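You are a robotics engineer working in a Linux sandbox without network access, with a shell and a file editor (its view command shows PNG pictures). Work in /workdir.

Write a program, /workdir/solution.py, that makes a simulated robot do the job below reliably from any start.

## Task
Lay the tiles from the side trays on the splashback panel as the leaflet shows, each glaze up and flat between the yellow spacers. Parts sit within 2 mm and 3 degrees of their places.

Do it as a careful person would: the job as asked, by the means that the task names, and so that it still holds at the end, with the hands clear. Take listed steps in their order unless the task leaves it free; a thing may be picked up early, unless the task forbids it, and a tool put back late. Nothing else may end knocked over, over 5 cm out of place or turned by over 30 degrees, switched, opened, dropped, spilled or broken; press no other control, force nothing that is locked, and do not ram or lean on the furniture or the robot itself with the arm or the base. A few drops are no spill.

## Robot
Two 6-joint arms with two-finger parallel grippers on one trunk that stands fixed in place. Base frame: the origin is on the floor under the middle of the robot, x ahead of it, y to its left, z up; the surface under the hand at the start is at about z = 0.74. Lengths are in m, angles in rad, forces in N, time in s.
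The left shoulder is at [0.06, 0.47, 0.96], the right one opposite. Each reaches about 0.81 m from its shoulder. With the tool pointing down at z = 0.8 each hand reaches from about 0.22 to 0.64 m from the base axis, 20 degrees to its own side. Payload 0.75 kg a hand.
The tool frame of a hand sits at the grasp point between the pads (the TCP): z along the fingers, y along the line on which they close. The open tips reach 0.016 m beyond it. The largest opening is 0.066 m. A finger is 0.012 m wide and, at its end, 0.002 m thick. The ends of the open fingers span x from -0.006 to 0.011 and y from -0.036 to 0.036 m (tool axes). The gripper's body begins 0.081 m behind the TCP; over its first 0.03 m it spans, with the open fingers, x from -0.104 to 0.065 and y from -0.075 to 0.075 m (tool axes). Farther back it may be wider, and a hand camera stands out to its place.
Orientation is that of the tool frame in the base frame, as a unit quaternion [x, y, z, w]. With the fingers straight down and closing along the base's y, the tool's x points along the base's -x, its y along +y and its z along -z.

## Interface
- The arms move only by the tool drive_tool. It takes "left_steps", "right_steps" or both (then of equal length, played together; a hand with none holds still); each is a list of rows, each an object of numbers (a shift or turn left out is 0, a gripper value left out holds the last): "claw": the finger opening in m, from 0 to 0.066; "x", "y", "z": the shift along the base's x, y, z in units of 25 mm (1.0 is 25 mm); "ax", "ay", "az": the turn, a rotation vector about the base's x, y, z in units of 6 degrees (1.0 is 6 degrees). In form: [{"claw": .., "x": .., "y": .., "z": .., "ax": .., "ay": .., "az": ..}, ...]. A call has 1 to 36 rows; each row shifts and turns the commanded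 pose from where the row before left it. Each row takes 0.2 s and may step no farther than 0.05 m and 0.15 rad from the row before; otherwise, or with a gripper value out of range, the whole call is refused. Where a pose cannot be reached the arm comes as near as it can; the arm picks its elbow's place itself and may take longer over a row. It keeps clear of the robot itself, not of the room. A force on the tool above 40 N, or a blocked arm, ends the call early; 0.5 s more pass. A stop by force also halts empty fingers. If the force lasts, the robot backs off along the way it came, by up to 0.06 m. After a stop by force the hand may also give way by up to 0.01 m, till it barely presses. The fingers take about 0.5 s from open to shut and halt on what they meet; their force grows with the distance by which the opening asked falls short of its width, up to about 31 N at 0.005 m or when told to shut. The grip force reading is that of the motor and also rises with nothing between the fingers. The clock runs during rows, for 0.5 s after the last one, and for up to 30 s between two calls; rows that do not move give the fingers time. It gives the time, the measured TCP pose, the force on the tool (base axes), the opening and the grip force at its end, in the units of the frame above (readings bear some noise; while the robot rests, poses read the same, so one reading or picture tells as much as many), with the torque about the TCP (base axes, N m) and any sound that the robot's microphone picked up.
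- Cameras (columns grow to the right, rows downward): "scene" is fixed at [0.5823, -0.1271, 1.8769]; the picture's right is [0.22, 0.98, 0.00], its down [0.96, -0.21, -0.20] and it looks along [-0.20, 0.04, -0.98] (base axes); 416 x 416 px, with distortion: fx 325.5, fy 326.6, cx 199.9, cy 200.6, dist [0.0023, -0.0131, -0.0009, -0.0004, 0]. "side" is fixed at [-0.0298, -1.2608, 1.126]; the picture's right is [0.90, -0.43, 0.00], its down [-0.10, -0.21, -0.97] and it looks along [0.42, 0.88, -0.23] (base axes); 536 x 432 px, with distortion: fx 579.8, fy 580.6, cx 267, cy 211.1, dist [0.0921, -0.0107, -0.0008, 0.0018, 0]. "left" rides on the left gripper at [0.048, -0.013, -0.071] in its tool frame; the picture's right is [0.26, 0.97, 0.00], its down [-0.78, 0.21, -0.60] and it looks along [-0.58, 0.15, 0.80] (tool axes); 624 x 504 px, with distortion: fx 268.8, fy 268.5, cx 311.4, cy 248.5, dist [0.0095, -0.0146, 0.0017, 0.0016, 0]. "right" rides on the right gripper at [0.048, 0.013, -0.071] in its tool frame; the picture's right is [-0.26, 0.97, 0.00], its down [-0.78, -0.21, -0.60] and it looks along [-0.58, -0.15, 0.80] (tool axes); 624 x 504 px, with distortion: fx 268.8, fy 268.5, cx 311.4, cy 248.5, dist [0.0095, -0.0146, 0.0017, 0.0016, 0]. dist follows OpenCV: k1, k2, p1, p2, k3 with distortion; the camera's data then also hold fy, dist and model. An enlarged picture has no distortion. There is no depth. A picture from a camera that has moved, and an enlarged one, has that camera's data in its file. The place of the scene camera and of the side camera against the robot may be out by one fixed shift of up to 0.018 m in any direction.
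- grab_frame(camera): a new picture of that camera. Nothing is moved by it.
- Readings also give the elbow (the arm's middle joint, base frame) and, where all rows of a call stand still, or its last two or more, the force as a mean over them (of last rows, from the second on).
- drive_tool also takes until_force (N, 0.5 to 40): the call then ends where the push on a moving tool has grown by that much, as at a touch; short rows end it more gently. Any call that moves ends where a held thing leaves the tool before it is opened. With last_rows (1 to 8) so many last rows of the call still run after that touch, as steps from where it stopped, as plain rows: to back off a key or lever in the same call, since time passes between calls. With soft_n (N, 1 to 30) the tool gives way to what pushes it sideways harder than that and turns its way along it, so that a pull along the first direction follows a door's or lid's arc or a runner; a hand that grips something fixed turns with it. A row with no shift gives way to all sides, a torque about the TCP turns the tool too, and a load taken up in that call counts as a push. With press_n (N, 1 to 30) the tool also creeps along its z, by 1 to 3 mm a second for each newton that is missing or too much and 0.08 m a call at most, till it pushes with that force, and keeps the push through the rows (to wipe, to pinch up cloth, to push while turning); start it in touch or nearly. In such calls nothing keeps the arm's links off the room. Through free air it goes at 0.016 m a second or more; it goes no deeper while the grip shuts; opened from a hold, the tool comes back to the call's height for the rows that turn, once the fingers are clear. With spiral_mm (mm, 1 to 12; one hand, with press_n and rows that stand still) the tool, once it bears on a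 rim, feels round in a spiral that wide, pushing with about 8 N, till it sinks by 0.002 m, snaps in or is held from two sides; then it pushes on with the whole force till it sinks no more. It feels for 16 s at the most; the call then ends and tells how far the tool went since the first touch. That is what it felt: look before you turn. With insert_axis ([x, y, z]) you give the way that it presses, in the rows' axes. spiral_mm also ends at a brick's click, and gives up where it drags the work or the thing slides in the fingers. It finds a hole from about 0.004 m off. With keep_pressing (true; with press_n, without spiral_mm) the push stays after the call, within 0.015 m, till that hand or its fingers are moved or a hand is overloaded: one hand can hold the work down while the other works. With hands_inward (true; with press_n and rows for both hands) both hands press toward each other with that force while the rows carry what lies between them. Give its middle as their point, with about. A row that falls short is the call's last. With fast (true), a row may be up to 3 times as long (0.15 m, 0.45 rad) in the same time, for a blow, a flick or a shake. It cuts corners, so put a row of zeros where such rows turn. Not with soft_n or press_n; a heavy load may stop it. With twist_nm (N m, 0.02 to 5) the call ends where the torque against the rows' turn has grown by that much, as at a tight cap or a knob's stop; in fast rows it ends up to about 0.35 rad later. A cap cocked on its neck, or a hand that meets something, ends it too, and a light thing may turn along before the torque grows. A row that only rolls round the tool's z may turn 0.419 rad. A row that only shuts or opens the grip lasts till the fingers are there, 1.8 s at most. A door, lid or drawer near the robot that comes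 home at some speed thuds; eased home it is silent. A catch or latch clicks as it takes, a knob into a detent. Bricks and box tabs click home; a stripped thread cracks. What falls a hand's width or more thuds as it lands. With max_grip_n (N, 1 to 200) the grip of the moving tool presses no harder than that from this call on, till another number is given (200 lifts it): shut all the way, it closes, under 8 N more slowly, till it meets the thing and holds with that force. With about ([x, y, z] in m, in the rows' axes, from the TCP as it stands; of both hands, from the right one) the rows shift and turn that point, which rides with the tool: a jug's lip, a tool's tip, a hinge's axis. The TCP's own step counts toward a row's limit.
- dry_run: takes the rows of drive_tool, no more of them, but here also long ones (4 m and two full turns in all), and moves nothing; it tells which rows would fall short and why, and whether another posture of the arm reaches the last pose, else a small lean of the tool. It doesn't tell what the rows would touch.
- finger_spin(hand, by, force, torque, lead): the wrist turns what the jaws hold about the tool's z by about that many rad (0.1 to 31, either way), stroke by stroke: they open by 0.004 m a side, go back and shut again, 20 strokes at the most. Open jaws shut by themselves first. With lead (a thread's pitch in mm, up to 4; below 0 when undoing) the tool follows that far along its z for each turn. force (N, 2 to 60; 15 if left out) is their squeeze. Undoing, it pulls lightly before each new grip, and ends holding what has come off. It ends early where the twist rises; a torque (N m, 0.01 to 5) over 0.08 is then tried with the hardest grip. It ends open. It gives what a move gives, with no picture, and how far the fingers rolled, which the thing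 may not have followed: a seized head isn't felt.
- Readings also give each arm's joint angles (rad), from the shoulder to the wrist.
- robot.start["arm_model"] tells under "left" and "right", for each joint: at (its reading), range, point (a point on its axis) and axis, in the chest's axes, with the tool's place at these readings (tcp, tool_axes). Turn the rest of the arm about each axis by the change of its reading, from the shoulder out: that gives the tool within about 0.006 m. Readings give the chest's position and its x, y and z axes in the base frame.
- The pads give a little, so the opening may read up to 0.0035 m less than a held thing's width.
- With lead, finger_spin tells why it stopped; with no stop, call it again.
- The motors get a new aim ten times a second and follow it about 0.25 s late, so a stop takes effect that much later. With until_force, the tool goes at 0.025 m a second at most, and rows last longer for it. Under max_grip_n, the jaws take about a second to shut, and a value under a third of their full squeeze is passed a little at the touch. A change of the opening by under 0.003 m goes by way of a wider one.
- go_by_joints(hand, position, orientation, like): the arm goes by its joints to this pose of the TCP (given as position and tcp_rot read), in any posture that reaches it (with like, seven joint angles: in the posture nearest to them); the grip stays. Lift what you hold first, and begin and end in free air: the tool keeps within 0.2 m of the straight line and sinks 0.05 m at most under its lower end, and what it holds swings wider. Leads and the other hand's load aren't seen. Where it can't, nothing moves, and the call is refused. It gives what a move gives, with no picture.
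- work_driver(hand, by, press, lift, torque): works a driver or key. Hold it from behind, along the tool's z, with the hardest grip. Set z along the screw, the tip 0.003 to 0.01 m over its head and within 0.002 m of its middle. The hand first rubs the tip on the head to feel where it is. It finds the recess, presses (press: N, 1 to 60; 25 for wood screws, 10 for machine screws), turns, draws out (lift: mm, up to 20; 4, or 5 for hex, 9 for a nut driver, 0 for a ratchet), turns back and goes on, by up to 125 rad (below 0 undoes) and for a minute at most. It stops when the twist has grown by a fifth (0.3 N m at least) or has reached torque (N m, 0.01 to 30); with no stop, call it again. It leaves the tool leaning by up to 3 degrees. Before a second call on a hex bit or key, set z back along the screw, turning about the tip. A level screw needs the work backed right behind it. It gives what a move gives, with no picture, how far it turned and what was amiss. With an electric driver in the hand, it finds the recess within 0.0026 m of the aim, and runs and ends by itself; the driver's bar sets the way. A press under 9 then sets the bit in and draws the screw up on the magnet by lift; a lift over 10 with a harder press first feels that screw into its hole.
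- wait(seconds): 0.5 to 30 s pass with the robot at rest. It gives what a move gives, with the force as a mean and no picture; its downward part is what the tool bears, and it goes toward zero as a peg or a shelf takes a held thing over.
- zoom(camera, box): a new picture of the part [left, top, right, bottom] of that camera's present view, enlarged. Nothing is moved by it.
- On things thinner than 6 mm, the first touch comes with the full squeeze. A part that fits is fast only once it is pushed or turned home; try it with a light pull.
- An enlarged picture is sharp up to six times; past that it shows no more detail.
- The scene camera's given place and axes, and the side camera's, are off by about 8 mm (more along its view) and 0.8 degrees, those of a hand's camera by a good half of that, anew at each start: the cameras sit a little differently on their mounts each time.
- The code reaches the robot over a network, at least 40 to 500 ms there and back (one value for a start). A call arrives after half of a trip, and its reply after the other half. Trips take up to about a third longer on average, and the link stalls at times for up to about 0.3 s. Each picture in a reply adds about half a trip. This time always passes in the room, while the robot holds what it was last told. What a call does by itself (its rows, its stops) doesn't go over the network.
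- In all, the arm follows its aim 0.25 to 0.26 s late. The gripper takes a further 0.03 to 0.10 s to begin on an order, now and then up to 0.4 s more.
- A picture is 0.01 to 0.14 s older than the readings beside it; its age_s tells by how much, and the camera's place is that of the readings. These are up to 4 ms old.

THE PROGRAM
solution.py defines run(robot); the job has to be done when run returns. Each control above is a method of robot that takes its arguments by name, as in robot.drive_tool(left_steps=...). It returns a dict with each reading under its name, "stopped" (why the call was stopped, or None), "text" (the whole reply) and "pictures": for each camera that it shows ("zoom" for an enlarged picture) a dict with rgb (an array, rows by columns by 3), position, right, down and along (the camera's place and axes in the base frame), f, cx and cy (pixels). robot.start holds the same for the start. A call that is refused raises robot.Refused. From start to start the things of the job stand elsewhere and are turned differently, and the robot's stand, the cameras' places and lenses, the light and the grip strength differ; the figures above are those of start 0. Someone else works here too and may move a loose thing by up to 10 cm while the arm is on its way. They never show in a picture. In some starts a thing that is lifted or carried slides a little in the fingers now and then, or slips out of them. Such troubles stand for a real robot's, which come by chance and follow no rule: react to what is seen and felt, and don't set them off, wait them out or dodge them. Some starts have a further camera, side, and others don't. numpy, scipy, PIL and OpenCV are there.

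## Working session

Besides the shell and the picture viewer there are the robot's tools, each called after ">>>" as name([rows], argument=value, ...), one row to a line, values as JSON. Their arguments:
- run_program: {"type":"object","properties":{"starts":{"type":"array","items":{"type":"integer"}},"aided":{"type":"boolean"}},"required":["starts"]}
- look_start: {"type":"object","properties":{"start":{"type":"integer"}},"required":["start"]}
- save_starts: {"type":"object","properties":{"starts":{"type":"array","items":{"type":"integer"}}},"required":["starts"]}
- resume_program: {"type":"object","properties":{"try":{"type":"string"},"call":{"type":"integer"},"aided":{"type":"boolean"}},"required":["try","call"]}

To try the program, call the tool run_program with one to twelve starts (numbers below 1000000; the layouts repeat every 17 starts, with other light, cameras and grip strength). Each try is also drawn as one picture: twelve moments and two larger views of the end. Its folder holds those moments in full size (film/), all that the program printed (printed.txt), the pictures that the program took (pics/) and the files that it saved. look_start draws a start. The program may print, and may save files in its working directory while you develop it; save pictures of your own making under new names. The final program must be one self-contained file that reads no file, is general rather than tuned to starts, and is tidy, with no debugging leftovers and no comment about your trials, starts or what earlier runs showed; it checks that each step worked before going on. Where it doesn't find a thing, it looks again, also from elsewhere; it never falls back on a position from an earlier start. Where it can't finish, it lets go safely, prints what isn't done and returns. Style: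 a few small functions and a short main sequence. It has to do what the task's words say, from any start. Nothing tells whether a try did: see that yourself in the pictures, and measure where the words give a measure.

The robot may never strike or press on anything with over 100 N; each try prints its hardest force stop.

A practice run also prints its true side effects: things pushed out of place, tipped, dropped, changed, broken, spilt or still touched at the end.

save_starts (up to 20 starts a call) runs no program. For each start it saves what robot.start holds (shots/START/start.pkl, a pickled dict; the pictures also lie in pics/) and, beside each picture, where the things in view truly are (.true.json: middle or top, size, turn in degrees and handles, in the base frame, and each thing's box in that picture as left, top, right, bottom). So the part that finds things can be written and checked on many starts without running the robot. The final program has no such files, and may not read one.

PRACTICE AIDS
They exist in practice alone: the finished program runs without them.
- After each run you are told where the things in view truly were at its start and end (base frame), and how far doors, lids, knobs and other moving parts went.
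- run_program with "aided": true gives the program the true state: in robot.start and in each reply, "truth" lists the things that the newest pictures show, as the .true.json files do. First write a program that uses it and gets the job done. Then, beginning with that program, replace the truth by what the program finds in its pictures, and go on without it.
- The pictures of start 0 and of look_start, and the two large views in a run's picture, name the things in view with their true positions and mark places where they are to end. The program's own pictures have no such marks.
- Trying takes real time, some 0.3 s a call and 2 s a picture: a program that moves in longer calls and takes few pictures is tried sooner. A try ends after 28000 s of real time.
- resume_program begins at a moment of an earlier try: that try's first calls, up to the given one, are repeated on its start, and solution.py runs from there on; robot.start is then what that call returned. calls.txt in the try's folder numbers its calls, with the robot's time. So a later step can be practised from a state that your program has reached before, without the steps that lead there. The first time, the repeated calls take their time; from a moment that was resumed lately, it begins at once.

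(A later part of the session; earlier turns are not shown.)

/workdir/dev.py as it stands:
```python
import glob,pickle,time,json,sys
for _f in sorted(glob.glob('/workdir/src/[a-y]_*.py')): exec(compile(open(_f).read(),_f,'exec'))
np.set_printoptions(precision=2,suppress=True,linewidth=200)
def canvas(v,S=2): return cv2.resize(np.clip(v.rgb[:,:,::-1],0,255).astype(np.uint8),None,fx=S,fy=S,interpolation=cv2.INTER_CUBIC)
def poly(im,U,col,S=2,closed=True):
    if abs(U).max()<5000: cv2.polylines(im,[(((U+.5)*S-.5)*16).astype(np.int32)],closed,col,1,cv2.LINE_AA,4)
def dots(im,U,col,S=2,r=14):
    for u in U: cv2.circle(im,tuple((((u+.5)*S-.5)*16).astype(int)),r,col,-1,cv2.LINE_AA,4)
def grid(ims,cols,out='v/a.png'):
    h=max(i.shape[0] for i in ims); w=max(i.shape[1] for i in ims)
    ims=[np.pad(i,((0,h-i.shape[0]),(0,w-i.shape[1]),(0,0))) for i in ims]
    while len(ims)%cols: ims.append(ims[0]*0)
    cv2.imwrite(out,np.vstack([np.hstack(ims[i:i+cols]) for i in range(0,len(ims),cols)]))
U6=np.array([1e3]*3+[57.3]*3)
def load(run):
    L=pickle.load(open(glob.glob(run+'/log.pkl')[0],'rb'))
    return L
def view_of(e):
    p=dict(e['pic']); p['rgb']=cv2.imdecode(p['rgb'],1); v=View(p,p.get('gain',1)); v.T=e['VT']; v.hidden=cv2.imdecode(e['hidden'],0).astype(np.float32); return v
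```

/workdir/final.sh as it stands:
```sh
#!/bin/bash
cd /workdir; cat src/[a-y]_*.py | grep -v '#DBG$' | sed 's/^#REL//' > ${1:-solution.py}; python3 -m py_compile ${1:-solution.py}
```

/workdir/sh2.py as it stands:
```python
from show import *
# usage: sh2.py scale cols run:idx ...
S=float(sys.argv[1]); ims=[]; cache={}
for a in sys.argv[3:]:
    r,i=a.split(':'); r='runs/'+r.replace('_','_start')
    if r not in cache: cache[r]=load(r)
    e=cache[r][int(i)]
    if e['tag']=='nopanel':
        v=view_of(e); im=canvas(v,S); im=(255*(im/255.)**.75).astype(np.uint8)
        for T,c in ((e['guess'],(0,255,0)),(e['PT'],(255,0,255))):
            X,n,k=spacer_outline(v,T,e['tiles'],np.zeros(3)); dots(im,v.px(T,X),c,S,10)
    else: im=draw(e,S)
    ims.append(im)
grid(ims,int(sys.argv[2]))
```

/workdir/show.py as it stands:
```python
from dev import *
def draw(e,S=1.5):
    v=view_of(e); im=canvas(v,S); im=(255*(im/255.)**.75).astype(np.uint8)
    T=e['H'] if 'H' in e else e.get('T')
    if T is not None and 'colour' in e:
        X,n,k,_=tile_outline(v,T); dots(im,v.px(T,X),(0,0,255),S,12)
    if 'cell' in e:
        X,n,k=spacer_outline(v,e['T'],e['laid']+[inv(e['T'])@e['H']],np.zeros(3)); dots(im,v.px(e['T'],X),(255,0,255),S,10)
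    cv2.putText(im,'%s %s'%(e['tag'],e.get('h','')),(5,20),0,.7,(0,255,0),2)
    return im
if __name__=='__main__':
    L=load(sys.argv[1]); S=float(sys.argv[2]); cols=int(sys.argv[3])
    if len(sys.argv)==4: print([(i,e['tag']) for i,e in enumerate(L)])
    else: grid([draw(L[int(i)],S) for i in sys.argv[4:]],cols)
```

>>> run_program(starts=[2125,66,45,2084,1058,1002,2120,2138,143,144,145,146])

```text
start 2125: the program ran to its end; ended at 1001 s after 574 calls; force stops 0; side effects: none; picture: runs/052_start2125/film.png
truly, at the start (base frame, m): small black tile middle [0.517, 0.326, 0.749], turned -76.0 degrees; small black tile middle [0.446, 0.31, 0.749], turned -77.0 degrees; small black tile middle [0.376, 0.293, 0.749], turned -77.0 degrees; small blue tile middle [0.5, 0.395, 0.749], turned -80.0 degrees; small blue tile middle [0.43, 0.379, 0.749], turned -78.0 degrees; small blue tile middle [0.361, 0.363, 0.749], turned -76.0 degrees; small white tile middle [0.621, -0.477, 0.749], turned -77.0 degrees; small white tile middle [0.55, -0.495, 0.749], turned -77.0 degrees; small white tile middle [0.482, -0.512, 0.749], turned -79.0 degrees; small white tile middle [0.411, -0.528, 0.749], turned -79.0 degrees; small white tile middle [0.603, -0.408, 0.749], turned -74.0 degrees; small white tile middle [0.533, -0.425, 0.749], turned -77.0 degrees; small white tile middle [0.465, -0.441, 0.749], turned -75.0 degrees; small white tile middle [0.395, -0.458, 0.749], turned -78.0 degrees; small white tile middle [0.587, -0.34, 0.749], turned -76.0 degrees; small white tile middle [0.517, -0.356, 0.749], turned -75.0 degrees
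truly, at the end (base frame, m): small black tile middle [0.495, 0.016, 0.766], turned -90.0 degrees; small black tile middle [0.495, -0.087, 0.766], turned -90.0 degrees; small black tile middle [0.495, -0.191, 0.766], turned -180.0 degrees; small blue tile middle [0.495, 0.068, 0.766], turned -90.0 degrees; small blue tile middle [0.496, -0.035, 0.766], turned -90.0 degrees; small blue tile middle [0.496, -0.138, 0.766], turned -90.0 degrees; small white tile middle [0.547, 0.016, 0.766], turned 0.0 degrees; small white tile middle [0.547, -0.086, 0.766], turned -90.0 degrees; small white tile middle [0.444, 0.016, 0.766], turned 0.0 degrees; small white tile middle [0.445, -0.087, 0.766], turned -90.0 degrees; small white tile middle [0.547, 0.068, 0.766], turned -90.0 degrees; small white tile middle [0.547, -0.138, 0.766], turned -90.0 degrees; small white tile middle [0.444, 0.068, 0.766], turned -90.0 degrees; small white tile middle [0.445, -0.138, 0.766], turned 0.0 degrees; small white tile middle [0.547, -0.035, 0.766], turned 0.0 degrees; small white tile middle [0.547, -0.19, 0.766], turned -90.0 degrees
laid 18

start 66: the program ran to its end; ended at 1312 s after 754 calls; force stops 0; side effects: none; picture: runs/052_start66/film.png
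truly, at the start (base frame, m): small black tile middle [0.535, 0.385, 0.749], turned -65.0 degrees; small black tile middle [0.468, 0.356, 0.749], turned -66.0 degrees; small black tile middle [0.402, 0.326, 0.749], turned -67.0 degrees; small blue tile middle [0.505, 0.45, 0.749], turned -69.0 degrees; small blue tile middle [0.439, 0.421, 0.749], turned -67.0 degrees; small blue tile middle [0.375, 0.392, 0.749], turned -65.0 degrees; small white tile middle [0.721, -0.439, 0.749], turned -95.0 degrees; small white tile middle [0.648, -0.433, 0.749], turned -95.0 degrees; small white tile middle [0.578, -0.428, 0.749], turned -97.0 degrees; small white tile middle [0.506, -0.421, 0.749], turned -98.0 degrees; small white tile middle [0.725, -0.367, 0.749], turned -92.0 degrees; small white tile middle [0.653, -0.362, 0.749], turned -96.0 degrees; small white tile middle [0.583, -0.356, 0.749], turned -93.0 degrees; small white tile middle [0.512, -0.35, 0.749], turned -97.0 degrees; small white tile middle [0.731, -0.298, 0.749], turned -94.0 degrees; small white tile middle [0.659, -0.291, 0.749], turned -94.0 degrees
truly, at the end (base frame, m): small black tile middle [0.496, -0.037, 0.766], turned -90.0 degrees; small black tile middle [0.495, 0.065, 0.766], turned -90.0 degrees; small black tile middle [0.495, -0.141, 0.766], turned -90.0 degrees; small blue tile middle [0.496, 0.014, 0.766], turned 0.0 degrees; small blue tile middle [0.495, 0.117, 0.766], turned -90.0 degrees; small blue tile middle [0.496, -0.088, 0.766], turned -90.0 degrees; small white tile middle [0.547, -0.037, 0.766], turned -90.0 degrees; small white tile middle [0.547, 0.065, 0.766], turned -90.0 degrees; small white tile middle [0.547, -0.141, 0.766], turned -90.0 degrees;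 small white tile middle [0.444, -0.088, 0.766], turned -90.0 degrees; small white tile middle [0.444, -0.141, 0.766], turned -180.0 degrees; small white tile middle [0.444, 0.117, 0.766], turned 180.0 degrees; small white tile middle [0.547, 0.117, 0.766], turned -90.0 degrees; small white tile middle [0.445, 0.065, 0.766], turned -90.0 degrees; small white tile middle [0.547, 0.014, 0.766], turned -90.0 degrees; small white tile middle [0.445, 0.014, 0.766], turned -90.0 degrees
laid 18

start 45: the program ran to its end; ended at 965 s after 560 calls; force stops 0; side effects: none; picture: runs/052_start45/film.png
truly, at the start (base frame, m): small black tile middle [0.614, 0.365, 0.749], turned -72.0 degrees; small black tile middle [0.544, 0.344, 0.749], turned -73.0 degrees; small black tile middle [0.455, 0.325, 0.749], turned -71.0 degrees; small blue tile middle [0.593, 0.433, 0.749], turned -76.0 degrees; small blue tile middle [0.524, 0.412, 0.749], turned -74.0 degrees; small blue tile middle [0.456, 0.392, 0.749], turned -73.0 degrees; small white tile middle [0.54, -0.502, 0.749], turned -109.0 degrees; small white tile middle [0.471, -0.479, 0.749], turned -110.0 degrees; small white tile middle [0.404, -0.456, 0.749], turned -111.0 degrees; small white tile middle [0.336, -0.432, 0.749], turned -112.0 degrees; small white tile middle [0.562, -0.434, 0.749], turned -106.0 degrees; small white tile middle [0.493, -0.411, 0.749], turned -110.0 degrees; small white tile middle [0.427, -0.388, 0.749], turned -107.0 degrees; small white tile middle [0.359, -0.364, 0.749], turned -111.0 degrees; small white tile middle [0.585, -0.368, 0.749], turned -108.0 degrees; small white tile middle [0.519, -0.327, 0.749], turned -106.0 degrees
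truly, at the end (base frame, m): small black tile middle [0.495, 0.015, 0.766], turned -90.0 degrees; small black tile middle [0.496, -0.088, 0.766], turned -90.0 degrees; small black tile middle [0.495, -0.191, 0.766], turned -90.0 degrees; small blue tile middle [0.496, -0.035, 0.766], turned -90.0 degrees; small blue tile middle [0.495, 0.067, 0.766], turned -90.0 degrees; small blue tile middle [0.496, -0.139, 0.766], turned -89.0 degrees; small white tile middle [0.547, -0.087, 0.766], turned -90.0 degrees; small white tile middle [0.444, -0.035, 0.766], turned -90.0 degrees; small white tile middle [0.444, -0.138, 0.766], turned -90.0 degrees; small white tile middle [0.444, -0.191, 0.766], turned -90.0 degrees; small white tile middle [0.547, 0.067, 0.766], turned -90.0 degrees; small white tile middle [0.547, -0.138, 0.766], turned -90.0 degrees; small white tile middle [0.445, 0.015, 0.766], turned -90.0 degrees; small white tile middle [0.444, -0.087, 0.766], turned -90.0 degrees; small white tile middle [0.547, 0.015, 0.766], turned -90.0 degrees; small white tile middle [0.547, -0.191, 0.766], turned -180.0 degrees
laid 18

start 2084: the program ran to its end; ended at 1017 s after 600 calls; force stops 0; side effects: none; picture: runs/052_start2084/film.png
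truly, at the start (base frame, m): small black tile middle [0.565, 0.294, 0.749], turned -34.0 degrees; small black tile middle [0.492, 0.338, 0.749], turned -108.0 degrees; small black tile middle [0.423, 0.36, 0.749], turned -109.0 degrees; small blue tile middle [0.582, 0.383, 0.749], turned -111.0 degrees; small blue tile middle [0.514, 0.405, 0.749], turned -109.0 degrees; small blue tile middle [0.447, 0.427, 0.749], turned -107.0 degrees; small white tile middle [0.582, -0.479, 0.749], turned -87.0 degrees; small white tile middle [0.509, -0.484, 0.749], turned -87.0 degrees; small white tile middle [0.439, -0.489, 0.749], turned -88.0 degrees; small white tile middle [0.366, -0.493, 0.749], turned -89.0 degrees; small white tile middle [0.576, -0.408, 0.749], turned -83.0 degrees; small white tile middle [0.503, -0.413, 0.749], turned -87.0 degrees; small white tile middle [0.434, -0.417, 0.749], turned -84.0 degrees; small white tile middle [0.362, -0.422, 0.749], turned -88.0 degrees; small white tile middle [0.585, -0.328, 0.749], turned 144.0 degrees; small white tile middle [0.5, -0.342, 0.749], turned -85.0 degrees
truly, at the end (base frame, m): small black tile middle [0.495, 0.015, 0.766], turned 90.0 degrees; small black tile middle [0.496, -0.087, 0.766], turned -90.0 degrees; small black tile middle [0.495, -0.19, 0.766], turned 179.0 degrees; small blue tile middle [0.496, -0.035, 0.766], turned -90.0 degrees; small blue tile middle [0.495, 0.067, 0.766], turned -90.0 degrees; small blue tile middle [0.495, -0.138, 0.766], turned -90.0 degrees; small white tile middle [0.547, -0.035, 0.766], turned 0.0 degrees; small white tile middle [0.547, -0.138, 0.766], turned -90.0 degrees; small white tile middle [0.444, -0.087, 0.766], turned 180.0 degrees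; small white tile middle [0.444, -0.138, 0.766], turned -180.0 degrees; small white tile middle [0.547, -0.087, 0.766], turned -90.0 degrees; small white tile middle [0.547, -0.191, 0.766], turned -180.0 degrees; small white tile middle [0.445, 0.015, 0.766], turned 0.0 degrees; small white tile middle [0.444, -0.191, 0.766], turned -90.0 degrees; small white tile middle [0.547, 0.015, 0.766], turned -180.0 degrees; small white tile middle [0.547, 0.068, 0.766], turned -90.0 degrees
laid 18

start 1058: the program ran to its end; ended at 859 s after 508 calls; force stops 0; side effects: none; picture: runs/052_start1058/film.png
truly, at the start (base frame, m): small black tile middle [0.572, 0.373, 0.749], turned -61.0 degrees; small black tile middle [0.508, 0.34, 0.749], turned -62.0 degrees; small black tile middle [0.444, 0.307, 0.749], turned -63.0 degrees; small blue tile middle [0.538, 0.436, 0.749], turned -65.0 degrees; small blue tile middle [0.474, 0.403, 0.749], turned -63.0 degrees; small blue tile middle [0.412, 0.37, 0.749], turned -62.0 degrees; small white tile middle [0.756, -0.466, 0.749], turned -90.0 degrees; small white tile middle [0.683, -0.467, 0.749], turned -90.0 degrees; small white tile middle [0.612, -0.469, 0.749], turned -91.0 degrees; small white tile middle [0.54, -0.469, 0.749], turned -92.0 degrees; small white tile middle [0.753, -0.394, 0.749], turned -86.0 degrees; small white tile middle [0.681, -0.396, 0.749], turned -90.0 degrees; small white tile middle [0.611, -0.397, 0.749], turned -87.0 degrees; small white tile middle [0.539, -0.398, 0.749], turned -91.0 degrees; small white tile middle [0.752, -0.325, 0.749], turned -88.0 degrees; small white tile middle [0.681, -0.325, 0.749], turned -88.0 degrees
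truly, at the end (base frame, m): small black tile middle [0.496, 0.015, 0.766], turned -90.0 degrees; small black tile middle [0.495, -0.087, 0.766], turned -90.0 degrees; small black tile middle [0.495, -0.191, 0.766], turned -90.0 degrees; small blue tile middle [0.496, -0.035, 0.766], turned -90.0 degrees; small blue tile middle [0.496, 0.067, 0.766], turned -90.0 degrees; small blue tile middle [0.495, -0.138, 0.766], turned -90.0 degrees; small white tile middle [0.444, -0.19, 0.766], turned -89.0 degrees; small white tile middle [0.547, -0.086, 0.766], turned -90.0 degrees; small white tile middle [0.444, -0.035, 0.766], turned -90.0 degrees; small white tile middle [0.445, -0.138, 0.766], turned -90.0 degrees; small white tile middle [0.547, -0.035, 0.766], turned -90.0 degrees; small white tile middle [0.547, 0.068, 0.766], turned -90.0 degrees; small white tile middle [0.444, 0.015, 0.766], turned -90.0 degrees; small white tile middle [0.444, -0.087, 0.766], turned -90.0 degrees; small white tile middle [0.547, 0.015, 0.766], turned -90.0 degrees; small white tile middle [0.547, -0.138, 0.766], turned -90.0 degrees
laid 18

start 1002: the program ran to its end; ended at 834 s after 502 calls; force stops 0; side effects: none; picture: runs/052_start1002/film.png
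truly, at the start (base frame, m): small black tile middle [0.623, 0.39, 0.749], turned -73.0 degrees; small black tile middle [0.553, 0.37, 0.749], turned -74.0 degrees; small black tile middle [0.483, 0.35, 0.749], turned -75.0 degrees; small blue tile middle [0.603, 0.458, 0.749], turned -77.0 degrees; small blue tile middle [0.533, 0.439, 0.749], turned -75.0 degrees; small blue tile middle [0.465, 0.419, 0.749], turned -73.0 degrees; small white tile middle [0.644, -0.508, 0.749], turned -125.0 degrees; small white tile middle [0.582, -0.472, 0.749], turned -111.0 degrees; small white tile middle [0.516, -0.448, 0.749], turned -113.0 degrees; small white tile middle [0.449, -0.421, 0.749], turned -114.0 degrees; small white tile middle [0.675, -0.431, 0.749], turned -108.0 degrees; small white tile middle [0.607, -0.405, 0.749], turned -112.0 degrees; small white tile middle [0.542, -0.38, 0.749], turned -109.0 degrees; small white tile middle [0.475, -0.354, 0.749], turned -113.0 degrees; small white tile middle [0.7, -0.365, 0.749], turned -110.0 degrees; small white tile middle [0.633, -0.339, 0.749], turned -110.0 degrees
truly, at the end (base frame, m): small black tile middle [0.496, -0.037, 0.766], turned -90.0 degrees; small black tile middle [0.495, 0.065, 0.766], turned -90.0 degrees; small black tile middle [0.495, -0.141, 0.766], turned -90.0 degrees; small blue tile middle [0.496, 0.014, 0.766], turned -90.0 degrees; small blue tile middle [0.495, -0.088, 0.766], turned -90.0 degrees; small blue tile middle [0.495, 0.117, 0.766], turned -90.0 degrees; small white tile middle [0.547, 0.117, 0.766], turned -180.0 degrees; small white tile middle [0.444, 0.015, 0.766], turned -90.0 degrees; small white tile middle [0.444, -0.088, 0.766], turned -90.0 degrees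; small white tile middle [0.444, -0.141, 0.766], turned -90.0 degrees; small white tile middle [0.547, -0.036, 0.766], turned -90.0 degrees; small white tile middle [0.547, -0.088, 0.766], turned -90.0 degrees; small white tile middle [0.444, 0.065, 0.766], turned -90.0 degrees; small white tile middle [0.444, 0.117, 0.766], turned -89.0 degrees; small white tile middle [0.548, 0.014, 0.766], turned -90.0 degrees; small white tile middle [0.547, 0.067, 0.766], turned -90.0 degrees
laid 18

start 2120: the program ran to its end; ended at 1061 s after 496 calls; force stops 0; side effects: none; picture: runs/052_start2120/film.png
truly, at the start (base frame, m): small black tile middle [0.57, 0.319, 0.749], turned -80.0 degrees; small black tile middle [0.498, 0.308, 0.749], turned -81.0 degrees; small black tile middle [0.427, 0.297, 0.749], turned -82.0 degrees; small blue tile middle [0.558, 0.389, 0.749], turned -84.0 degrees; small blue tile middle [0.487, 0.379, 0.749], turned -82.0 degrees; small blue tile middle [0.418, 0.368, 0.749], turned -80.0 degrees; small white tile middle [0.593, -0.48, 0.749], turned 176.0 degrees; small white tile middle [0.504, -0.477, 0.749], turned -81.0 degrees; small white tile middle [0.435, -0.489, 0.749], turned -83.0 degrees; small white tile middle [0.363, -0.5, 0.749], turned -83.0 degrees; small white tile middle [0.563, -0.394, 0.749], turned -78.0 degrees; small white tile middle [0.491, -0.406, 0.749], turned -82.0 degrees; small white tile middle [0.422, -0.418, 0.749], turned -79.0 degrees; small white tile middle [0.351, -0.429, 0.749], turned -83.0 degrees; small white tile middle [0.551, -0.325, 0.749], turned -80.0 degrees; small white tile middle [0.481, -0.336, 0.749], turned -80.0 degrees
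truly, at the end (base frame, m): small black tile middle [0.496, 0.015, 0.766], turned -90.0 degrees; small black tile middle [0.496, -0.087, 0.766], turned -90.0 degrees; small black tile middle [0.495, -0.191, 0.766], turned -90.0 degrees; small blue tile middle [0.496, -0.035, 0.766], turned -90.0 degrees; small blue tile middle [0.496, 0.067, 0.766], turned -90.0 degrees; small blue tile middle [0.495, -0.138, 0.766], turned -90.0 degrees; small white tile middle [0.444, -0.19, 0.766], turned 90.0 degrees; small white tile middle [0.547, 0.067, 0.766], turned -90.0 degrees; small white tile middle [0.547, -0.191, 0.766], turned -90.0 degrees; small white tile middle [0.444, 0.067, 0.766], turned 0.0 degrees; small white tile middle [0.547, -0.035, 0.766], turned 0.0 degrees; small white tile middle [0.547, -0.138, 0.766], turned -90.0 degrees; small white tile middle [0.444, -0.035, 0.766], turned 0.0 degrees; small white tile middle [0.444, -0.139, 0.766], turned 0.0 degrees; small white tile middle [0.547, 0.016, 0.766], turned 0.0 degrees; small white tile middle [0.547, -0.086, 0.766], turned -90.0 degrees
laid 18

start 2138: the program ran to its end; ended at 976 s after 586 calls; force stops 1, the hardest at 40 N; side effects: none; picture: runs/052_start2138/film.png
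truly, at the start (base frame, m): small black tile middle [0.577, 0.309, 0.749], turned -95.0 degrees; small black tile middle [0.505, 0.317, 0.749], turned -96.0 degrees; small black tile middle [0.433, 0.324, 0.749], turned -96.0 degrees; small blue tile middle [0.584, 0.38, 0.749], turned -99.0 degrees; small blue tile middle [0.512, 0.388, 0.749], turned -97.0 degrees; small blue tile middle [0.442, 0.395, 0.749], turned -95.0 degrees; small white tile middle [0.598, -0.468, 0.749], turned 149.0 degrees; small white tile middle [0.519, -0.476, 0.749], turned -76.0 degrees; small white tile middle [0.451, -0.495, 0.749], turned -77.0 degrees; small white tile middle [0.381, -0.513, 0.749], turned -78.0 degrees; small white tile middle [0.57, -0.388, 0.749], turned -72.0 degrees; small white tile middle [0.5, -0.407, 0.749], turned -76.0 degrees; small white tile middle [0.432, -0.425, 0.749], turned -73.0 degrees; small white tile middle [0.363, -0.444, 0.749], turned -77.0 degrees; small white tile middle [0.552, -0.321, 0.749], turned -74.0 degrees; small white tile middle [0.482, -0.339, 0.749], turned -74.0 degrees
truly, at the end (base frame, m): small black tile middle [0.495, 0.016, 0.766], turned -90.0 degrees; small black tile middle [0.495, -0.087, 0.766], turned -90.0 degrees; small black tile middle [0.495, -0.191, 0.766], turned -90.0 degrees; small blue tile middle [0.495, 0.067, 0.766], turned -90.0 degrees; small blue tile middle [0.496, -0.035, 0.766], turned -90.0 degrees; small blue tile middle [0.496, -0.138, 0.766], turned -90.0 degrees; small white tile middle [0.547, -0.191, 0.766], turned 90.0 degrees; small white tile middle [0.547, -0.035, 0.766], turned 0.0 degrees; small white tile middle [0.444, 0.016, 0.766], turned 0.0 degrees; small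 white tile middle [0.445, -0.087, 0.766], turned 0.0 degrees; small white tile middle [0.547, 0.015, 0.766], turned 0.0 degrees; small white tile middle [0.547, -0.087, 0.766], turned -90.0 degrees; small white tile middle [0.444, 0.068, 0.766], turned 0.0 degrees; small white tile middle [0.444, -0.138, 0.766], turned 0.0 degrees; small white tile middle [0.547, 0.068, 0.766], turned -90.0 degrees; small white tile middle [0.547, -0.138, 0.766], turned -90.0 degrees
laid 18

start 143: the program ran to its end; ended at 964 s after 579 calls; force stops 0; side effects: none; picture: runs/052_start143/film.png
truly, at the start (base frame, m): small black tile middle [0.526, 0.317, 0.749], turned -60.0 degrees; small black tile middle [0.462, 0.282, 0.749], turned -61.0 degrees; small black tile middle [0.399, 0.248, 0.749], turned -62.0 degrees; small blue tile middle [0.495, 0.396, 0.749], turned -25.0 degrees; small blue tile middle [0.433, 0.355, 0.749], turned -60.0 degrees; small blue tile middle [0.366, 0.311, 0.749], turned -61.0 degrees; small white tile middle [0.69, -0.511, 0.749], turned -70.0 degrees; small white tile middle [0.628, -0.55, 0.749], turned 152.0 degrees; small white tile middle [0.556, -0.56, 0.749], turned -72.0 degrees; small white tile middle [0.487, -0.584, 0.749], turned -73.0 degrees; small white tile middle [0.664, -0.444, 0.749], turned -67.0 degrees; small white tile middle [0.596, -0.469, 0.749], turned -71.0 degrees; small white tile middle [0.531, -0.492, 0.749], turned -68.0 degrees; small white tile middle [0.463, -0.517, 0.749], turned -72.0 degrees; small white tile middle [0.654, -0.362, 0.749], turned -155.0 degrees; small white tile middle [0.573, -0.402, 0.749], turned -69.0 degrees
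truly, at the end (base frame, m): small black tile middle [0.496, -0.034, 0.766], turned -90.0 degrees; small black tile middle [0.496, -0.137, 0.766], turned -90.0 degrees; small black tile middle [0.496, -0.241, 0.766], turned -90.0 degrees; small blue tile middle [0.496, 0.018, 0.766], turned -90.0 degrees; small blue tile middle [0.496, -0.085, 0.766], turned 0.0 degrees; small blue tile middle [0.496, -0.188, 0.766], turned -90.0 degrees; small white tile middle [0.547, -0.085, 0.766], turned -90.0 degrees; small white tile middle [0.547, -0.034, 0.766], turned 180.0 degrees; small white tile middle [0.444, 0.018, 0.766], turned -90.0 degrees; small white tile middle [0.444, -0.085, 0.766], turned -90.0 degrees; small white tile middle [0.547, 0.018, 0.766], turned -90.0 degrees; small white tile middle [0.547, -0.188, 0.766], turned -90.0 degrees; small white tile middle [0.445, -0.034, 0.766], turned -90.0 degrees; small white tile middle [0.444, -0.188, 0.766], turned -90.0 degrees; small white tile middle [0.547, -0.137, 0.766], turned 180.0 degrees; small white tile middle [0.547, -0.241, 0.766], turned -90.0 degrees
laid 18

start 144: the program ran to its end; ended at 1143 s after 548 calls; force stops 0; side effects: none; picture: runs/052_start144/film.png
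truly, at the start (base frame, m): small black tile middle [0.61, 0.374, 0.749], turned -66.0 degrees; small black tile middle [0.543, 0.346, 0.749], turned -67.0 degrees; small black tile middle [0.466, 0.306, 0.749], turned -97.0 degrees; small blue tile middle [0.582, 0.439, 0.749], turned -70.0 degrees; small blue tile middle [0.515, 0.412, 0.749], turned -68.0 degrees; small blue tile middle [0.45, 0.385, 0.749], turned -67.0 degrees; small white tile middle [0.592, -0.46, 0.749], turned -68.0 degrees; small white tile middle [0.524, -0.488, 0.749], turned -68.0 degrees; small white tile middle [0.46, -0.516, 0.749], turned -70.0 degrees; small white tile middle [0.392, -0.543, 0.749], turned -70.0 degrees; small white tile middle [0.563, -0.394, 0.749], turned -65.0 degrees; small white tile middle [0.496, -0.422, 0.749], turned -69.0 degrees; small white tile middle [0.432, -0.449, 0.749], turned -66.0 degrees; small white tile middle [0.365, -0.477, 0.749], turned -69.0 degrees; small white tile middle [0.536, -0.33, 0.749], turned -67.0 degrees; small white tile middle [0.47, -0.357, 0.749], turned -66.0 degrees
truly, at the end (base frame, m): small black tile middle [0.496, 0.015, 0.766], turned -90.0 degrees; small black tile middle [0.495, -0.087, 0.766], turned -90.0 degrees; small black tile middle [0.495, -0.191, 0.766], turned -90.0 degrees; small blue tile middle [0.495, -0.035, 0.766], turned -90.0 degrees; small blue tile middle [0.495, 0.068, 0.766], turned 0.0 degrees; small blue tile middle [0.496, -0.138, 0.766], turned -90.0 degrees; small white tile middle [0.548, 0.015, 0.766], turned 0.0 degrees; small white tile middle [0.547, -0.087, 0.766], turned -90.0 degrees; small white tile middle [0.444, 0.015, 0.766], turned 0.0 degrees; small white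 tile middle [0.444, -0.087, 0.766], turned 0.0 degrees; small white tile middle [0.547, -0.035, 0.766], turned 0.0 degrees; small white tile middle [0.547, -0.138, 0.766], turned -90.0 degrees; small white tile middle [0.445, -0.035, 0.766], turned 0.0 degrees; small white tile middle [0.444, -0.138, 0.766], turned 0.0 degrees; small white tile middle [0.547, 0.067, 0.766], turned -90.0 degrees; small white tile middle [0.547, -0.191, 0.766], turned -90.0 degrees
laid 18

start 145: the program ran to its end; ended at 854 s after 494 calls; force stops 0; side effects: none; picture: runs/052_start145/film.png
truly, at the start (base frame, m): small black tile middle [0.507, 0.331, 0.749], turned 94.0 degrees; small black tile middle [0.431, 0.33, 0.749], turned -80.0 degrees; small black tile middle [0.359, 0.318, 0.749], turned -81.0 degrees; small blue tile middle [0.486, 0.423, 0.749], turned 133.0 degrees; small blue tile middle [0.419, 0.401, 0.749], turned -81.0 degrees; small blue tile middle [0.349, 0.389, 0.749], turned -80.0 degrees; small white tile middle [0.636, -0.53, 0.749], turned -104.0 degrees; small white tile middle [0.565, -0.512, 0.749], turned -105.0 degrees; small white tile middle [0.497, -0.496, 0.749], turned -106.0 degrees; small white tile middle [0.426, -0.477, 0.749], turned -107.0 degrees; small white tile middle [0.652, -0.46, 0.749], turned -101.0 degrees; small white tile middle [0.581, -0.443, 0.749], turned -105.0 degrees; small white tile middle [0.514, -0.426, 0.749], turned -102.0 degrees; small white tile middle [0.444, -0.408, 0.749], turned -106.0 degrees; small white tile middle [0.669, -0.392, 0.749], turned -103.0 degrees; small white tile middle [0.608, -0.364, 0.749], turned 82.0 degrees
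truly, at the end (base frame, m): small black tile middle [0.496, -0.087, 0.766], turned 90.0 degrees; small black tile middle [0.496, 0.015, 0.766], turned -90.0 degrees; small black tile middle [0.495, -0.191, 0.766], turned -90.0 degrees; small blue tile middle [0.496, -0.035, 0.766], turned 90.0 degrees; small blue tile middle [0.495, 0.067, 0.766], turned -90.0 degrees; small blue tile middle [0.495, -0.138, 0.766], turned 0.0 degrees; small white tile middle [0.547, 0.068, 0.766], turned -90.0 degrees; small white tile middle [0.548, -0.138, 0.766], turned -90.0 degrees; small white tile middle [0.444, 0.068, 0.766], turned -90.0 degrees; small white tile middle [0.444, -0.191, 0.766], turned -180.0 degrees; small white tile middle [0.547, -0.035, 0.766], turned -90.0 degrees; small white tile middle [0.547, -0.087, 0.766], turned -90.0 degrees; small white tile middle [0.444, -0.035, 0.766], turned -90.0 degrees; small white tile middle [0.444, -0.139, 0.766], turned -90.0 degrees; small white tile middle [0.547, 0.015, 0.766], turned -90.0 degrees; small white tile middle [0.445, 0.015, 0.766], turned 0.0 degrees
laid 18

start 146: the program ran to its end; ended at 1234 s after 671 calls; force stops 1, the hardest at 40 N; side effects: none; picture: runs/052_start146/film.png
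truly, at the start (base frame, m): small black tile middle [0.565, 0.294, 0.749], turned -34.0 degrees; small black tile middle [0.492, 0.338, 0.749], turned -108.0 degrees; small black tile middle [0.423, 0.36, 0.749], turned -109.0 degrees; small blue tile middle [0.582, 0.383, 0.749], turned -111.0 degrees; small blue tile middle [0.514, 0.405, 0.749], turned -109.0 degrees; small blue tile middle [0.447, 0.427, 0.749], turned -107.0 degrees; small white tile middle [0.582, -0.479, 0.749], turned -87.0 degrees; small white tile middle [0.509, -0.484, 0.749], turned -87.0 degrees; small white tile middle [0.439, -0.489, 0.749], turned -88.0 degrees; small white tile middle [0.366, -0.493, 0.749], turned -89.0 degrees; small white tile middle [0.576, -0.408, 0.749], turned -83.0 degrees; small white tile middle [0.503, -0.413, 0.749], turned -87.0 degrees; small white tile middle [0.434, -0.417, 0.749], turned -84.0 degrees; small white tile middle [0.362, -0.422, 0.749], turned -88.0 degrees; small white tile middle [0.585, -0.328, 0.749], turned 144.0 degrees; small white tile middle [0.5, -0.342, 0.749], turned -85.0 degrees
truly, at the end (base frame, m): small black tile middle [0.495, 0.015, 0.766], turned -90.0 degrees; small black tile middle [0.495, -0.087, 0.766], turned -90.0 degrees; small black tile middle [0.495, -0.191, 0.766], turned -180.0 degrees; small blue tile middle [0.496, -0.035, 0.766], turned -90.0 degrees; small blue tile middle [0.495, 0.067, 0.766], turned -90.0 degrees; small blue tile middle [0.496, -0.138, 0.766], turned 0.0 degrees; small white tile middle [0.547, 0.015, 0.766], turned 0.0 degrees; small white tile middle [0.547, -0.138, 0.766], turned -90.0 degrees; small white tile middle [0.444, 0.015, 0.766], turned 180.0 degrees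; small white tile middle [0.444, -0.138, 0.766], turned 180.0 degrees; small white tile middle [0.547, -0.035, 0.766], turned 0.0 degrees; small white tile middle [0.547, 0.067, 0.766], turned 0.0 degrees; small white tile middle [0.444, -0.035, 0.766], turned 0.0 degrees; small white tile middle [0.444, 0.067, 0.766], turned -179.0 degrees; small white tile middle [0.444, -0.191, 0.766], turned 180.0 degrees; small white tile middle [0.547, -0.087, 0.766], turned -90.0 degrees
laid 18
```

```bash
cd /workdir && cp -r src src_052; cat > tr.sh <<'E'
#!/bin/bash
for d in runs/$1_*; do echo -n "${d#runs/}: "; grep -h TROUBLE $d/notes.txt | sed 's/TROUBLE //; s/ [0-9.]*$//; s/stopped in row.*held thing.*/slip/' | sort | uniq -c | tr '\n' ';' | tr -s ' '; echo; done
E
chmod +x tr.sh; ./tr.sh 052; cat ctx.sh
```

```text
052_start1002: 
052_start1058:  1 a tile is not where it was;
052_start143:  1 a tile is not where it was; 1 a tile slipped out of the fingers; 2 slip;
052_start144:  1 a tile is not where it was; 1 a tile slipped out of the fingers; 1 slip;
052_start145: 
052_start146:  2 a tile is not where it was; 2 a tile was lost from sight; 3 slip; 1 the held tile was not seen;
052_start2084:  2 a tile slipped out of the fingers; 1 a tile was lost from sight; 2 slip; 1 the held tile was not seen;
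052_start2120: 
052_start2125:  2 a tile slipped out of the fingers; 1 slip;
052_start2138:  1 a tile is not where it was; 1 a tile slipped out of the fingers; 1 slip; 1 the held tile was not seen;
052_start45:  2 slip;
052_start66:  3 slip; 2 the fingers did not get down beside a tile; 2 the held tile was not seen;
#!/bin/bash
# ctx.sh run pattern before after [maxcount]
grep -m${5:-1} -B$3 -A$4 -E "$2" runs/${1/_/_start}/notes.txt | sed -E 's/ +/ /g; s/\[ /[/g' | cut -c1-175
```

```bash
cd /workdir && for r in 052_146 052_2084 052_2138 052_66; do echo == $r; ./ctx.sh $r "held tile was not seen" 3 2 2 | cut -c1-140; done; echo; ./ctx.sh 052_66 "did not get down" 8 1 2 | cut -c1-140;  ./ctx.sh 052_146 "lost from sight" 4 1 2 | cut -c1-140
```

```text
== 052_146
 pick 1.00 [0.39 0.62 -0.23 -0.07 -0.38 -0.14] white [98. 99. 95.] [73. 63. 51.] [286. 290. 279.] [-6.9, -2.5, 5.0]
 pick 1.00 [-0.22 -0.02 -0.2 -0.04 0.05 0.15] white [90. 92. 86.] [66. 59. 47.] [294. 299. 288.] [-7.1, -3.9, 4.7]
 held 0.02 0.10 [-0. 0. -0.01 0. 0. 0.01] depth 5.3 0.0481
TROUBLE the held tile was not seen 87.8
survey 18 unshown []
MOVE (2, 3) white right direct [591.5 -397. -84.01] lean 42 back -0 t 98.1
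== 052_2084
 pick 1.00 [1.15 -2.99 0.25 -0.8 -0.89 -0.1 ] white [68. 70. 65.] [48. 44. 34.] [226. 227. 217.] [-4.6, -0.6, 4.1]
 pick 0.99 [0.2 -0.53 0.02 -0.22 -0.23 -0.11] white [71. 73. 68.] [52. 47. 37.] [231. 232. 222.] [-7.9, -0.9, 4.2]
 held 0.06 0.07 [0.01 0.01 0.01 0. -0.01 0. ] depth 5.9 0.0479
TROUBLE the held tile was not seen 146.5
survey 17 whi*0.583,-0.295(0.56 0.98 1.00) unshown []
MOVE (2, 4) white right stage [582.5 -295. -36. ] lean 18 back 1 t 156.1
== 052_2138
 pick 1.00 [0.81 0.52 -0.11 -0.26 -0.47 -0.03] white [108. 109. 105.] [84. 74. 62.] [288. 292. 281.] [-7.6, -0.7, 6.0]
 pick 1.00 [0.64 -0.2 -0.07 -0.06 -0.16 0.03] white [99. 100. 97.] [74. 65. 53.] [294. 299. 287.] [-8.9, -1.3, 7.2]
 held 0.08 0.06 [0. -0.02 0.02 0.01 -0.02 -0.02] depth 5.3 0.0482
TROUBLE the held tile was not seen 82.3
survey 18 unshown []
MOVE (2, 4) white right direct [579.5 -403. -72.01] lean 42 back -0 t 91.2
== 052_66
 pick 1.00 [0.11 -0.41 -0. -0.2 0.11 -0.08] white [94. 99. 88.] [73. 66. 49.] [219. 221. 207.] [-0.2, 0.7, 4.7]
 pick 1.00 [-0.36 0.23 0.06 -0.13 -0.24 0.03] white [90. 97. 85.] [72. 66. 50.] [227. 230. 217.] [-3.5, 7.2, 3.4]
 held 0.05 0.17 [-0.02 0.14 -0.04 -0.03 0.01 0.03] depth 5.7 0.048
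TROUBLE the held tile was not seen 385.9
survey 14 whi*0.360,-0.005(0.74 1.04 1.00) whi*0.645,-0.204(0.44 0.92 1.00) unshown []
MOVE (2, 5) white left direct [360.5 -4.5 -6. ] lean 18 back 1 t 396.4
--
 pick 1.00 [-0.04 -0.89 0.44 -0.71 0.09 0.27] white [78. 82. 74.] [58. 52. 38.] [107. 109. 103.] [-16.5, -5.0, 10.2]
 reached [0.63 0.55 2.13]
 held 0.29 0.33 [0.15 0.36 0.02 -0.05 0.01 -0.2 ] depth 2.9 0.047
TROUBLE the held tile was not seen 1240.7
survey 1 whi*0.365,-0.002(0.77 1.03 1.01) unshown []
MOVE (0, 0) white right direct [365. -1.5 90.01] lean 18 back 1 t 1259.7

 pick 1.00 [-0.02 -0.29 0.64 0.09 0.41 0.08] white [95. 100. 91.] [69. 62. 46.] [129. 130. 124.] [-16.8, -5.8, 6.8]
ASIDE 3.5 [6 0]
 pick 1.00 [-1.05 -1.07 0.53 0.01 -1. -2.27] white [87. 92. 83.] [63. 57. 42.] [118. 119. 113.] [-13.9, -4.9, 10.5]
 reached [-2.17 1.06 3.21]
 pick 1.00 [-0.65 -1.02 0.39 -0.33 -0.53 -1.29] white [91. 97. 87.] [64. 58. 42.] [122. 125. 118.] [-11.0, -3.7, 10.1]
 reached [0.13 0.16 3. ]
 pick 1.00 [-0.2 -0.22 0.37 -0.18 -0.26 -0.48] white [91. 97. 87.] [65. 58. 43.] [119. 121. 116.] [-8.5, -2.2, 7.4]
 reached [-0.03 0.47 2.62]
TROUBLE the fingers did not get down beside a tile 1105.1
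STEEP 39 40 white 8 [632.97 -177.9 -78.7 ]
--
 pick 1.00 [-0.49 0.81 2.83 -0.83 1.73 -0.43] white [81. 84. 76.] [57. 51. 38.] [116. 119. 113.] [-11.8, -4.2, 4.6]
ASIDE 3.5 [7 0]
 pick 1.00 [0.04 -0.42 0.22 -0.31 0.31 0.5 ] white [80. 84. 75.] [59. 53. 39.] [110. 112. 107.] [-10.8, -4.6, 9.7]
 reached [1.74 1.3 2.44]
 pick 1.00 [0.05 -0.5 0.33 -0.44 -0.09 -0.31] white [78. 82. 73.] [57. 51. 37.] [110. 112. 107.] [-16.1, -4.8, 10.9]
 reached [0.12 0.79 2.92]
 pick 1.00 [-0.1 0.04 0.1 -0.37 0.11 -0.19] white [79. 83. 76.] [58. 52. 38.] [112. 114. 107.] [-6.1, -2.1, 9.0]
 reached [0.98 0.11 4.01]
TROUBLE the fingers did not get down beside a tile 1188.6
STEEP 39 40 white 7 [632.86 -178.02 -79.88]
 spot 1.00 [0.95 -2.9 0.58 0.22 -0.22 -0.02] 0.41
 wide 0 0.10 0.10 [1.86 0.06 2.41 -0.84 -0.66 0.66]
 wide 1 0.10 0.23 [1.97 0.11 2.54 -0.54 -0.11 0.41]
 pick 0.10 [1.06 -0.07 1.26 0.35 -0.11 -0.29] bare [201. 213. 208.] [198. 210. 205.] [189. 200. 194.] [0.7, -0.6, 4.4]
TROUBLE a tile was lost from sight 672.6
survey 8 blu*0.522,0.410(0.45 0.77 1.46) unshown []
--
 spot 0.71 [1.98 -1.3 0.91 3.18 0.13 -4.16] 0.47
 wide 0 0.60 1.00 [-2.98 1.99 2.48 9.33 0.31 3.73]
 wide 1 0.60 0.32 [0.02 1.55 0.62 0.06 0.05 0.41]
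 pick 0.60 [1.87 -0.92 0.09 -0.34 -0.32 0.21] white [143. 145. 135.] [106. 95. 76.] [227. 230. 221.] [3.7, 0.6, 5.1]
TROUBLE a tile was lost from sight 1128.3
survey 1 unshown []
```

```bash
cd /workdir && python3 - <<'E' > /tmp/idx
from dev import *
out=[]
for r in ('052_146','052_2138'):
    L=load('runs/'+r.replace('_','_start')); i=[i for i,e in enumerate(L) if e['tag']=='held'][0]; out+=['%s:%d'%(r,i)]
L=load('runs/052_start66'); I=[i for i,e in enumerate(L) if e['tag']=='pick']; H=[i for i,e in enumerate(L) if e['tag']=='held']
out+=['052_66:%d'%i for i in (I[-14],I[-9],I[-3],H[-2])]
print(*out)
E
cat /tmp/idx; python3 sh2.py 1.0 3 $(cat /tmp/idx); grep -n "" runs/052_start66/notes.txt | tail -62 | grep -v " pick\| reached\| held\| lay \|wide" | cut -c1-150
```

```text
052_146:9 052_2138:9 052_66:223 052_66:244 052_66:257 052_66:258
300:ASIDE 3.5 [6 0]
307:TROUBLE the fingers did not get down beside a tile 1105.1
308:STEEP 39 40 white 8 [ 632.97 -177.9   -78.7 ]
309:survey 1 whi*0.633,-0.178(-1.00 0.42 0.79) unshown []
310:MOVE (0, 0) white right direct [ 632.97 -177.9    11.31] lean 22 back 0 t 1114.2
311:STROKE right 25 [ 624.14 -133.77  777.  ] [ 12.75 -63.74   0.  ] [ 0.2  -0.09  0.74] [3.1, 1.3, 5.0]
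312: stroked [ 0.96 -0.83  2.66] [21.7, 9.6, -6.2]
313:STEEP 39 40 white 7 [ 633.21 -178.64  -78.7 ]
314:survey 1 whi*0.633,-0.179(-1.00 0.41 0.77) unshown []
315:MOVE (0, 0) white right direct [ 633.21 -178.64   11.31] lean 22 back 0 t 1141.2
316: examine 0 0.98 [  7.22 -15.74   4.91  23.04  -0.12   0.37]
317:  on panel [222.71 -36.22 -12.09  22.98   2.1   11.24]
318:MOVE (0, 0) white right direct [ 643.38 -192.66   11.52] lean 18 back 1 t 1152.2
319: spot 0.87 [-1.9  -1.86  2.46 -0.46  1.76 -1.11] 0.28
321:ASIDE 3.5 [7 0]
328:TROUBLE the fingers did not get down beside a tile 1188.6
329:STEEP 39 40 white 7 [ 632.86 -178.02  -79.88]
330:survey 1 whi*0.643,-0.193(-1.00 0.43 0.79) unshown []
331:MOVE (0, 0) white right direct [ 643.38 -192.66   11.52] lean 18 back 1 t 1197.8
332: spot 1.00 [-0.27 -0.56 -0.06  0.8  -0.37 -1.04] 0.14
334:ASIDE 3.5 [7 0]
343:survey 1 whi*0.365,-0.002(0.77 1.03 1.01) unshown []
344:MOVE (0, 0) white right direct [365.    -1.5   90.01] lean 18 back 1 t 1259.7
345: examine 0 1.00 [ 0.84  3.49 -3.05 -0.66 -0.26 -0.65]
346:  on panel [-58.19 157.19 -20.05  -0.32  -0.72  89.07]
347:MOVE (0, 0) white right direct [361.51  -0.66  89.35] lean 18 back 1 t 1270.7
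348: spot 1.00 [ 0.05  0.38  0.16 -0.12 -0.36 -0.05] 2.17
350:ASIDE 3.5 [6 0]
360: laid 0.94 0.95 panel 0.90 [ 0.97  0.83 76.  ] [-0.11 -0.48  0.1  -0.08 -0.17  0.1 ] white
361:survey 0  unshown []
```

View /workdir/v/a.png

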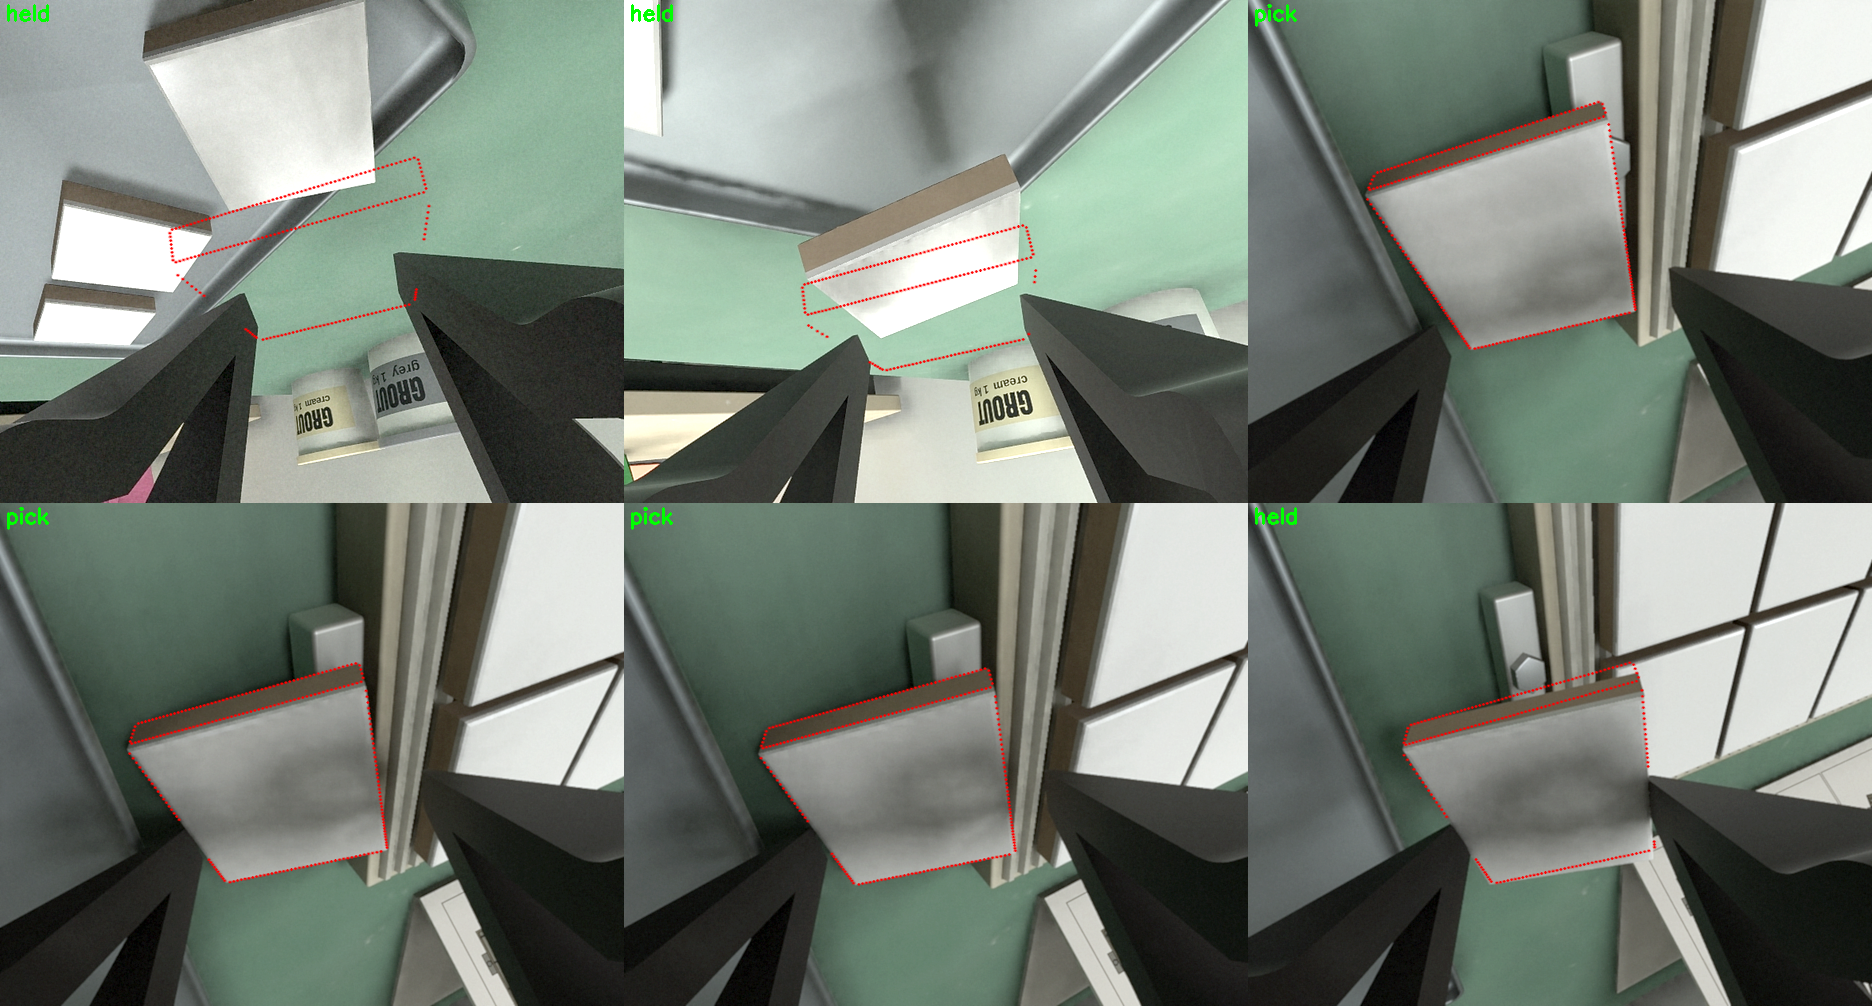

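```bash
cd /workdir && ./final.sh && python3 lint.py && cp solution.py solution_052final.py && grep -n "DBG\|REL\|say(\|rec(\|open(\|pickle\|truth" solution.py
```

```text
lines 1586 longest 120
functions 156 longest [(26, 'search_tile'), (25, 'square_scores'), (25, 'fit_fingers'), (24, 'next_move'), (23, 'bring_tile'), (20, 'survey'), (20, 'find_panel'), (19, 'steep_tiles')]
unused def run
['        print("Not done: %d tiles are not laid, as %s." % (40 - len(site.laid), trouble))', '        print("Not done: the %s tile of row %d, column %d." % (site.colours[cell], *cell))']
```

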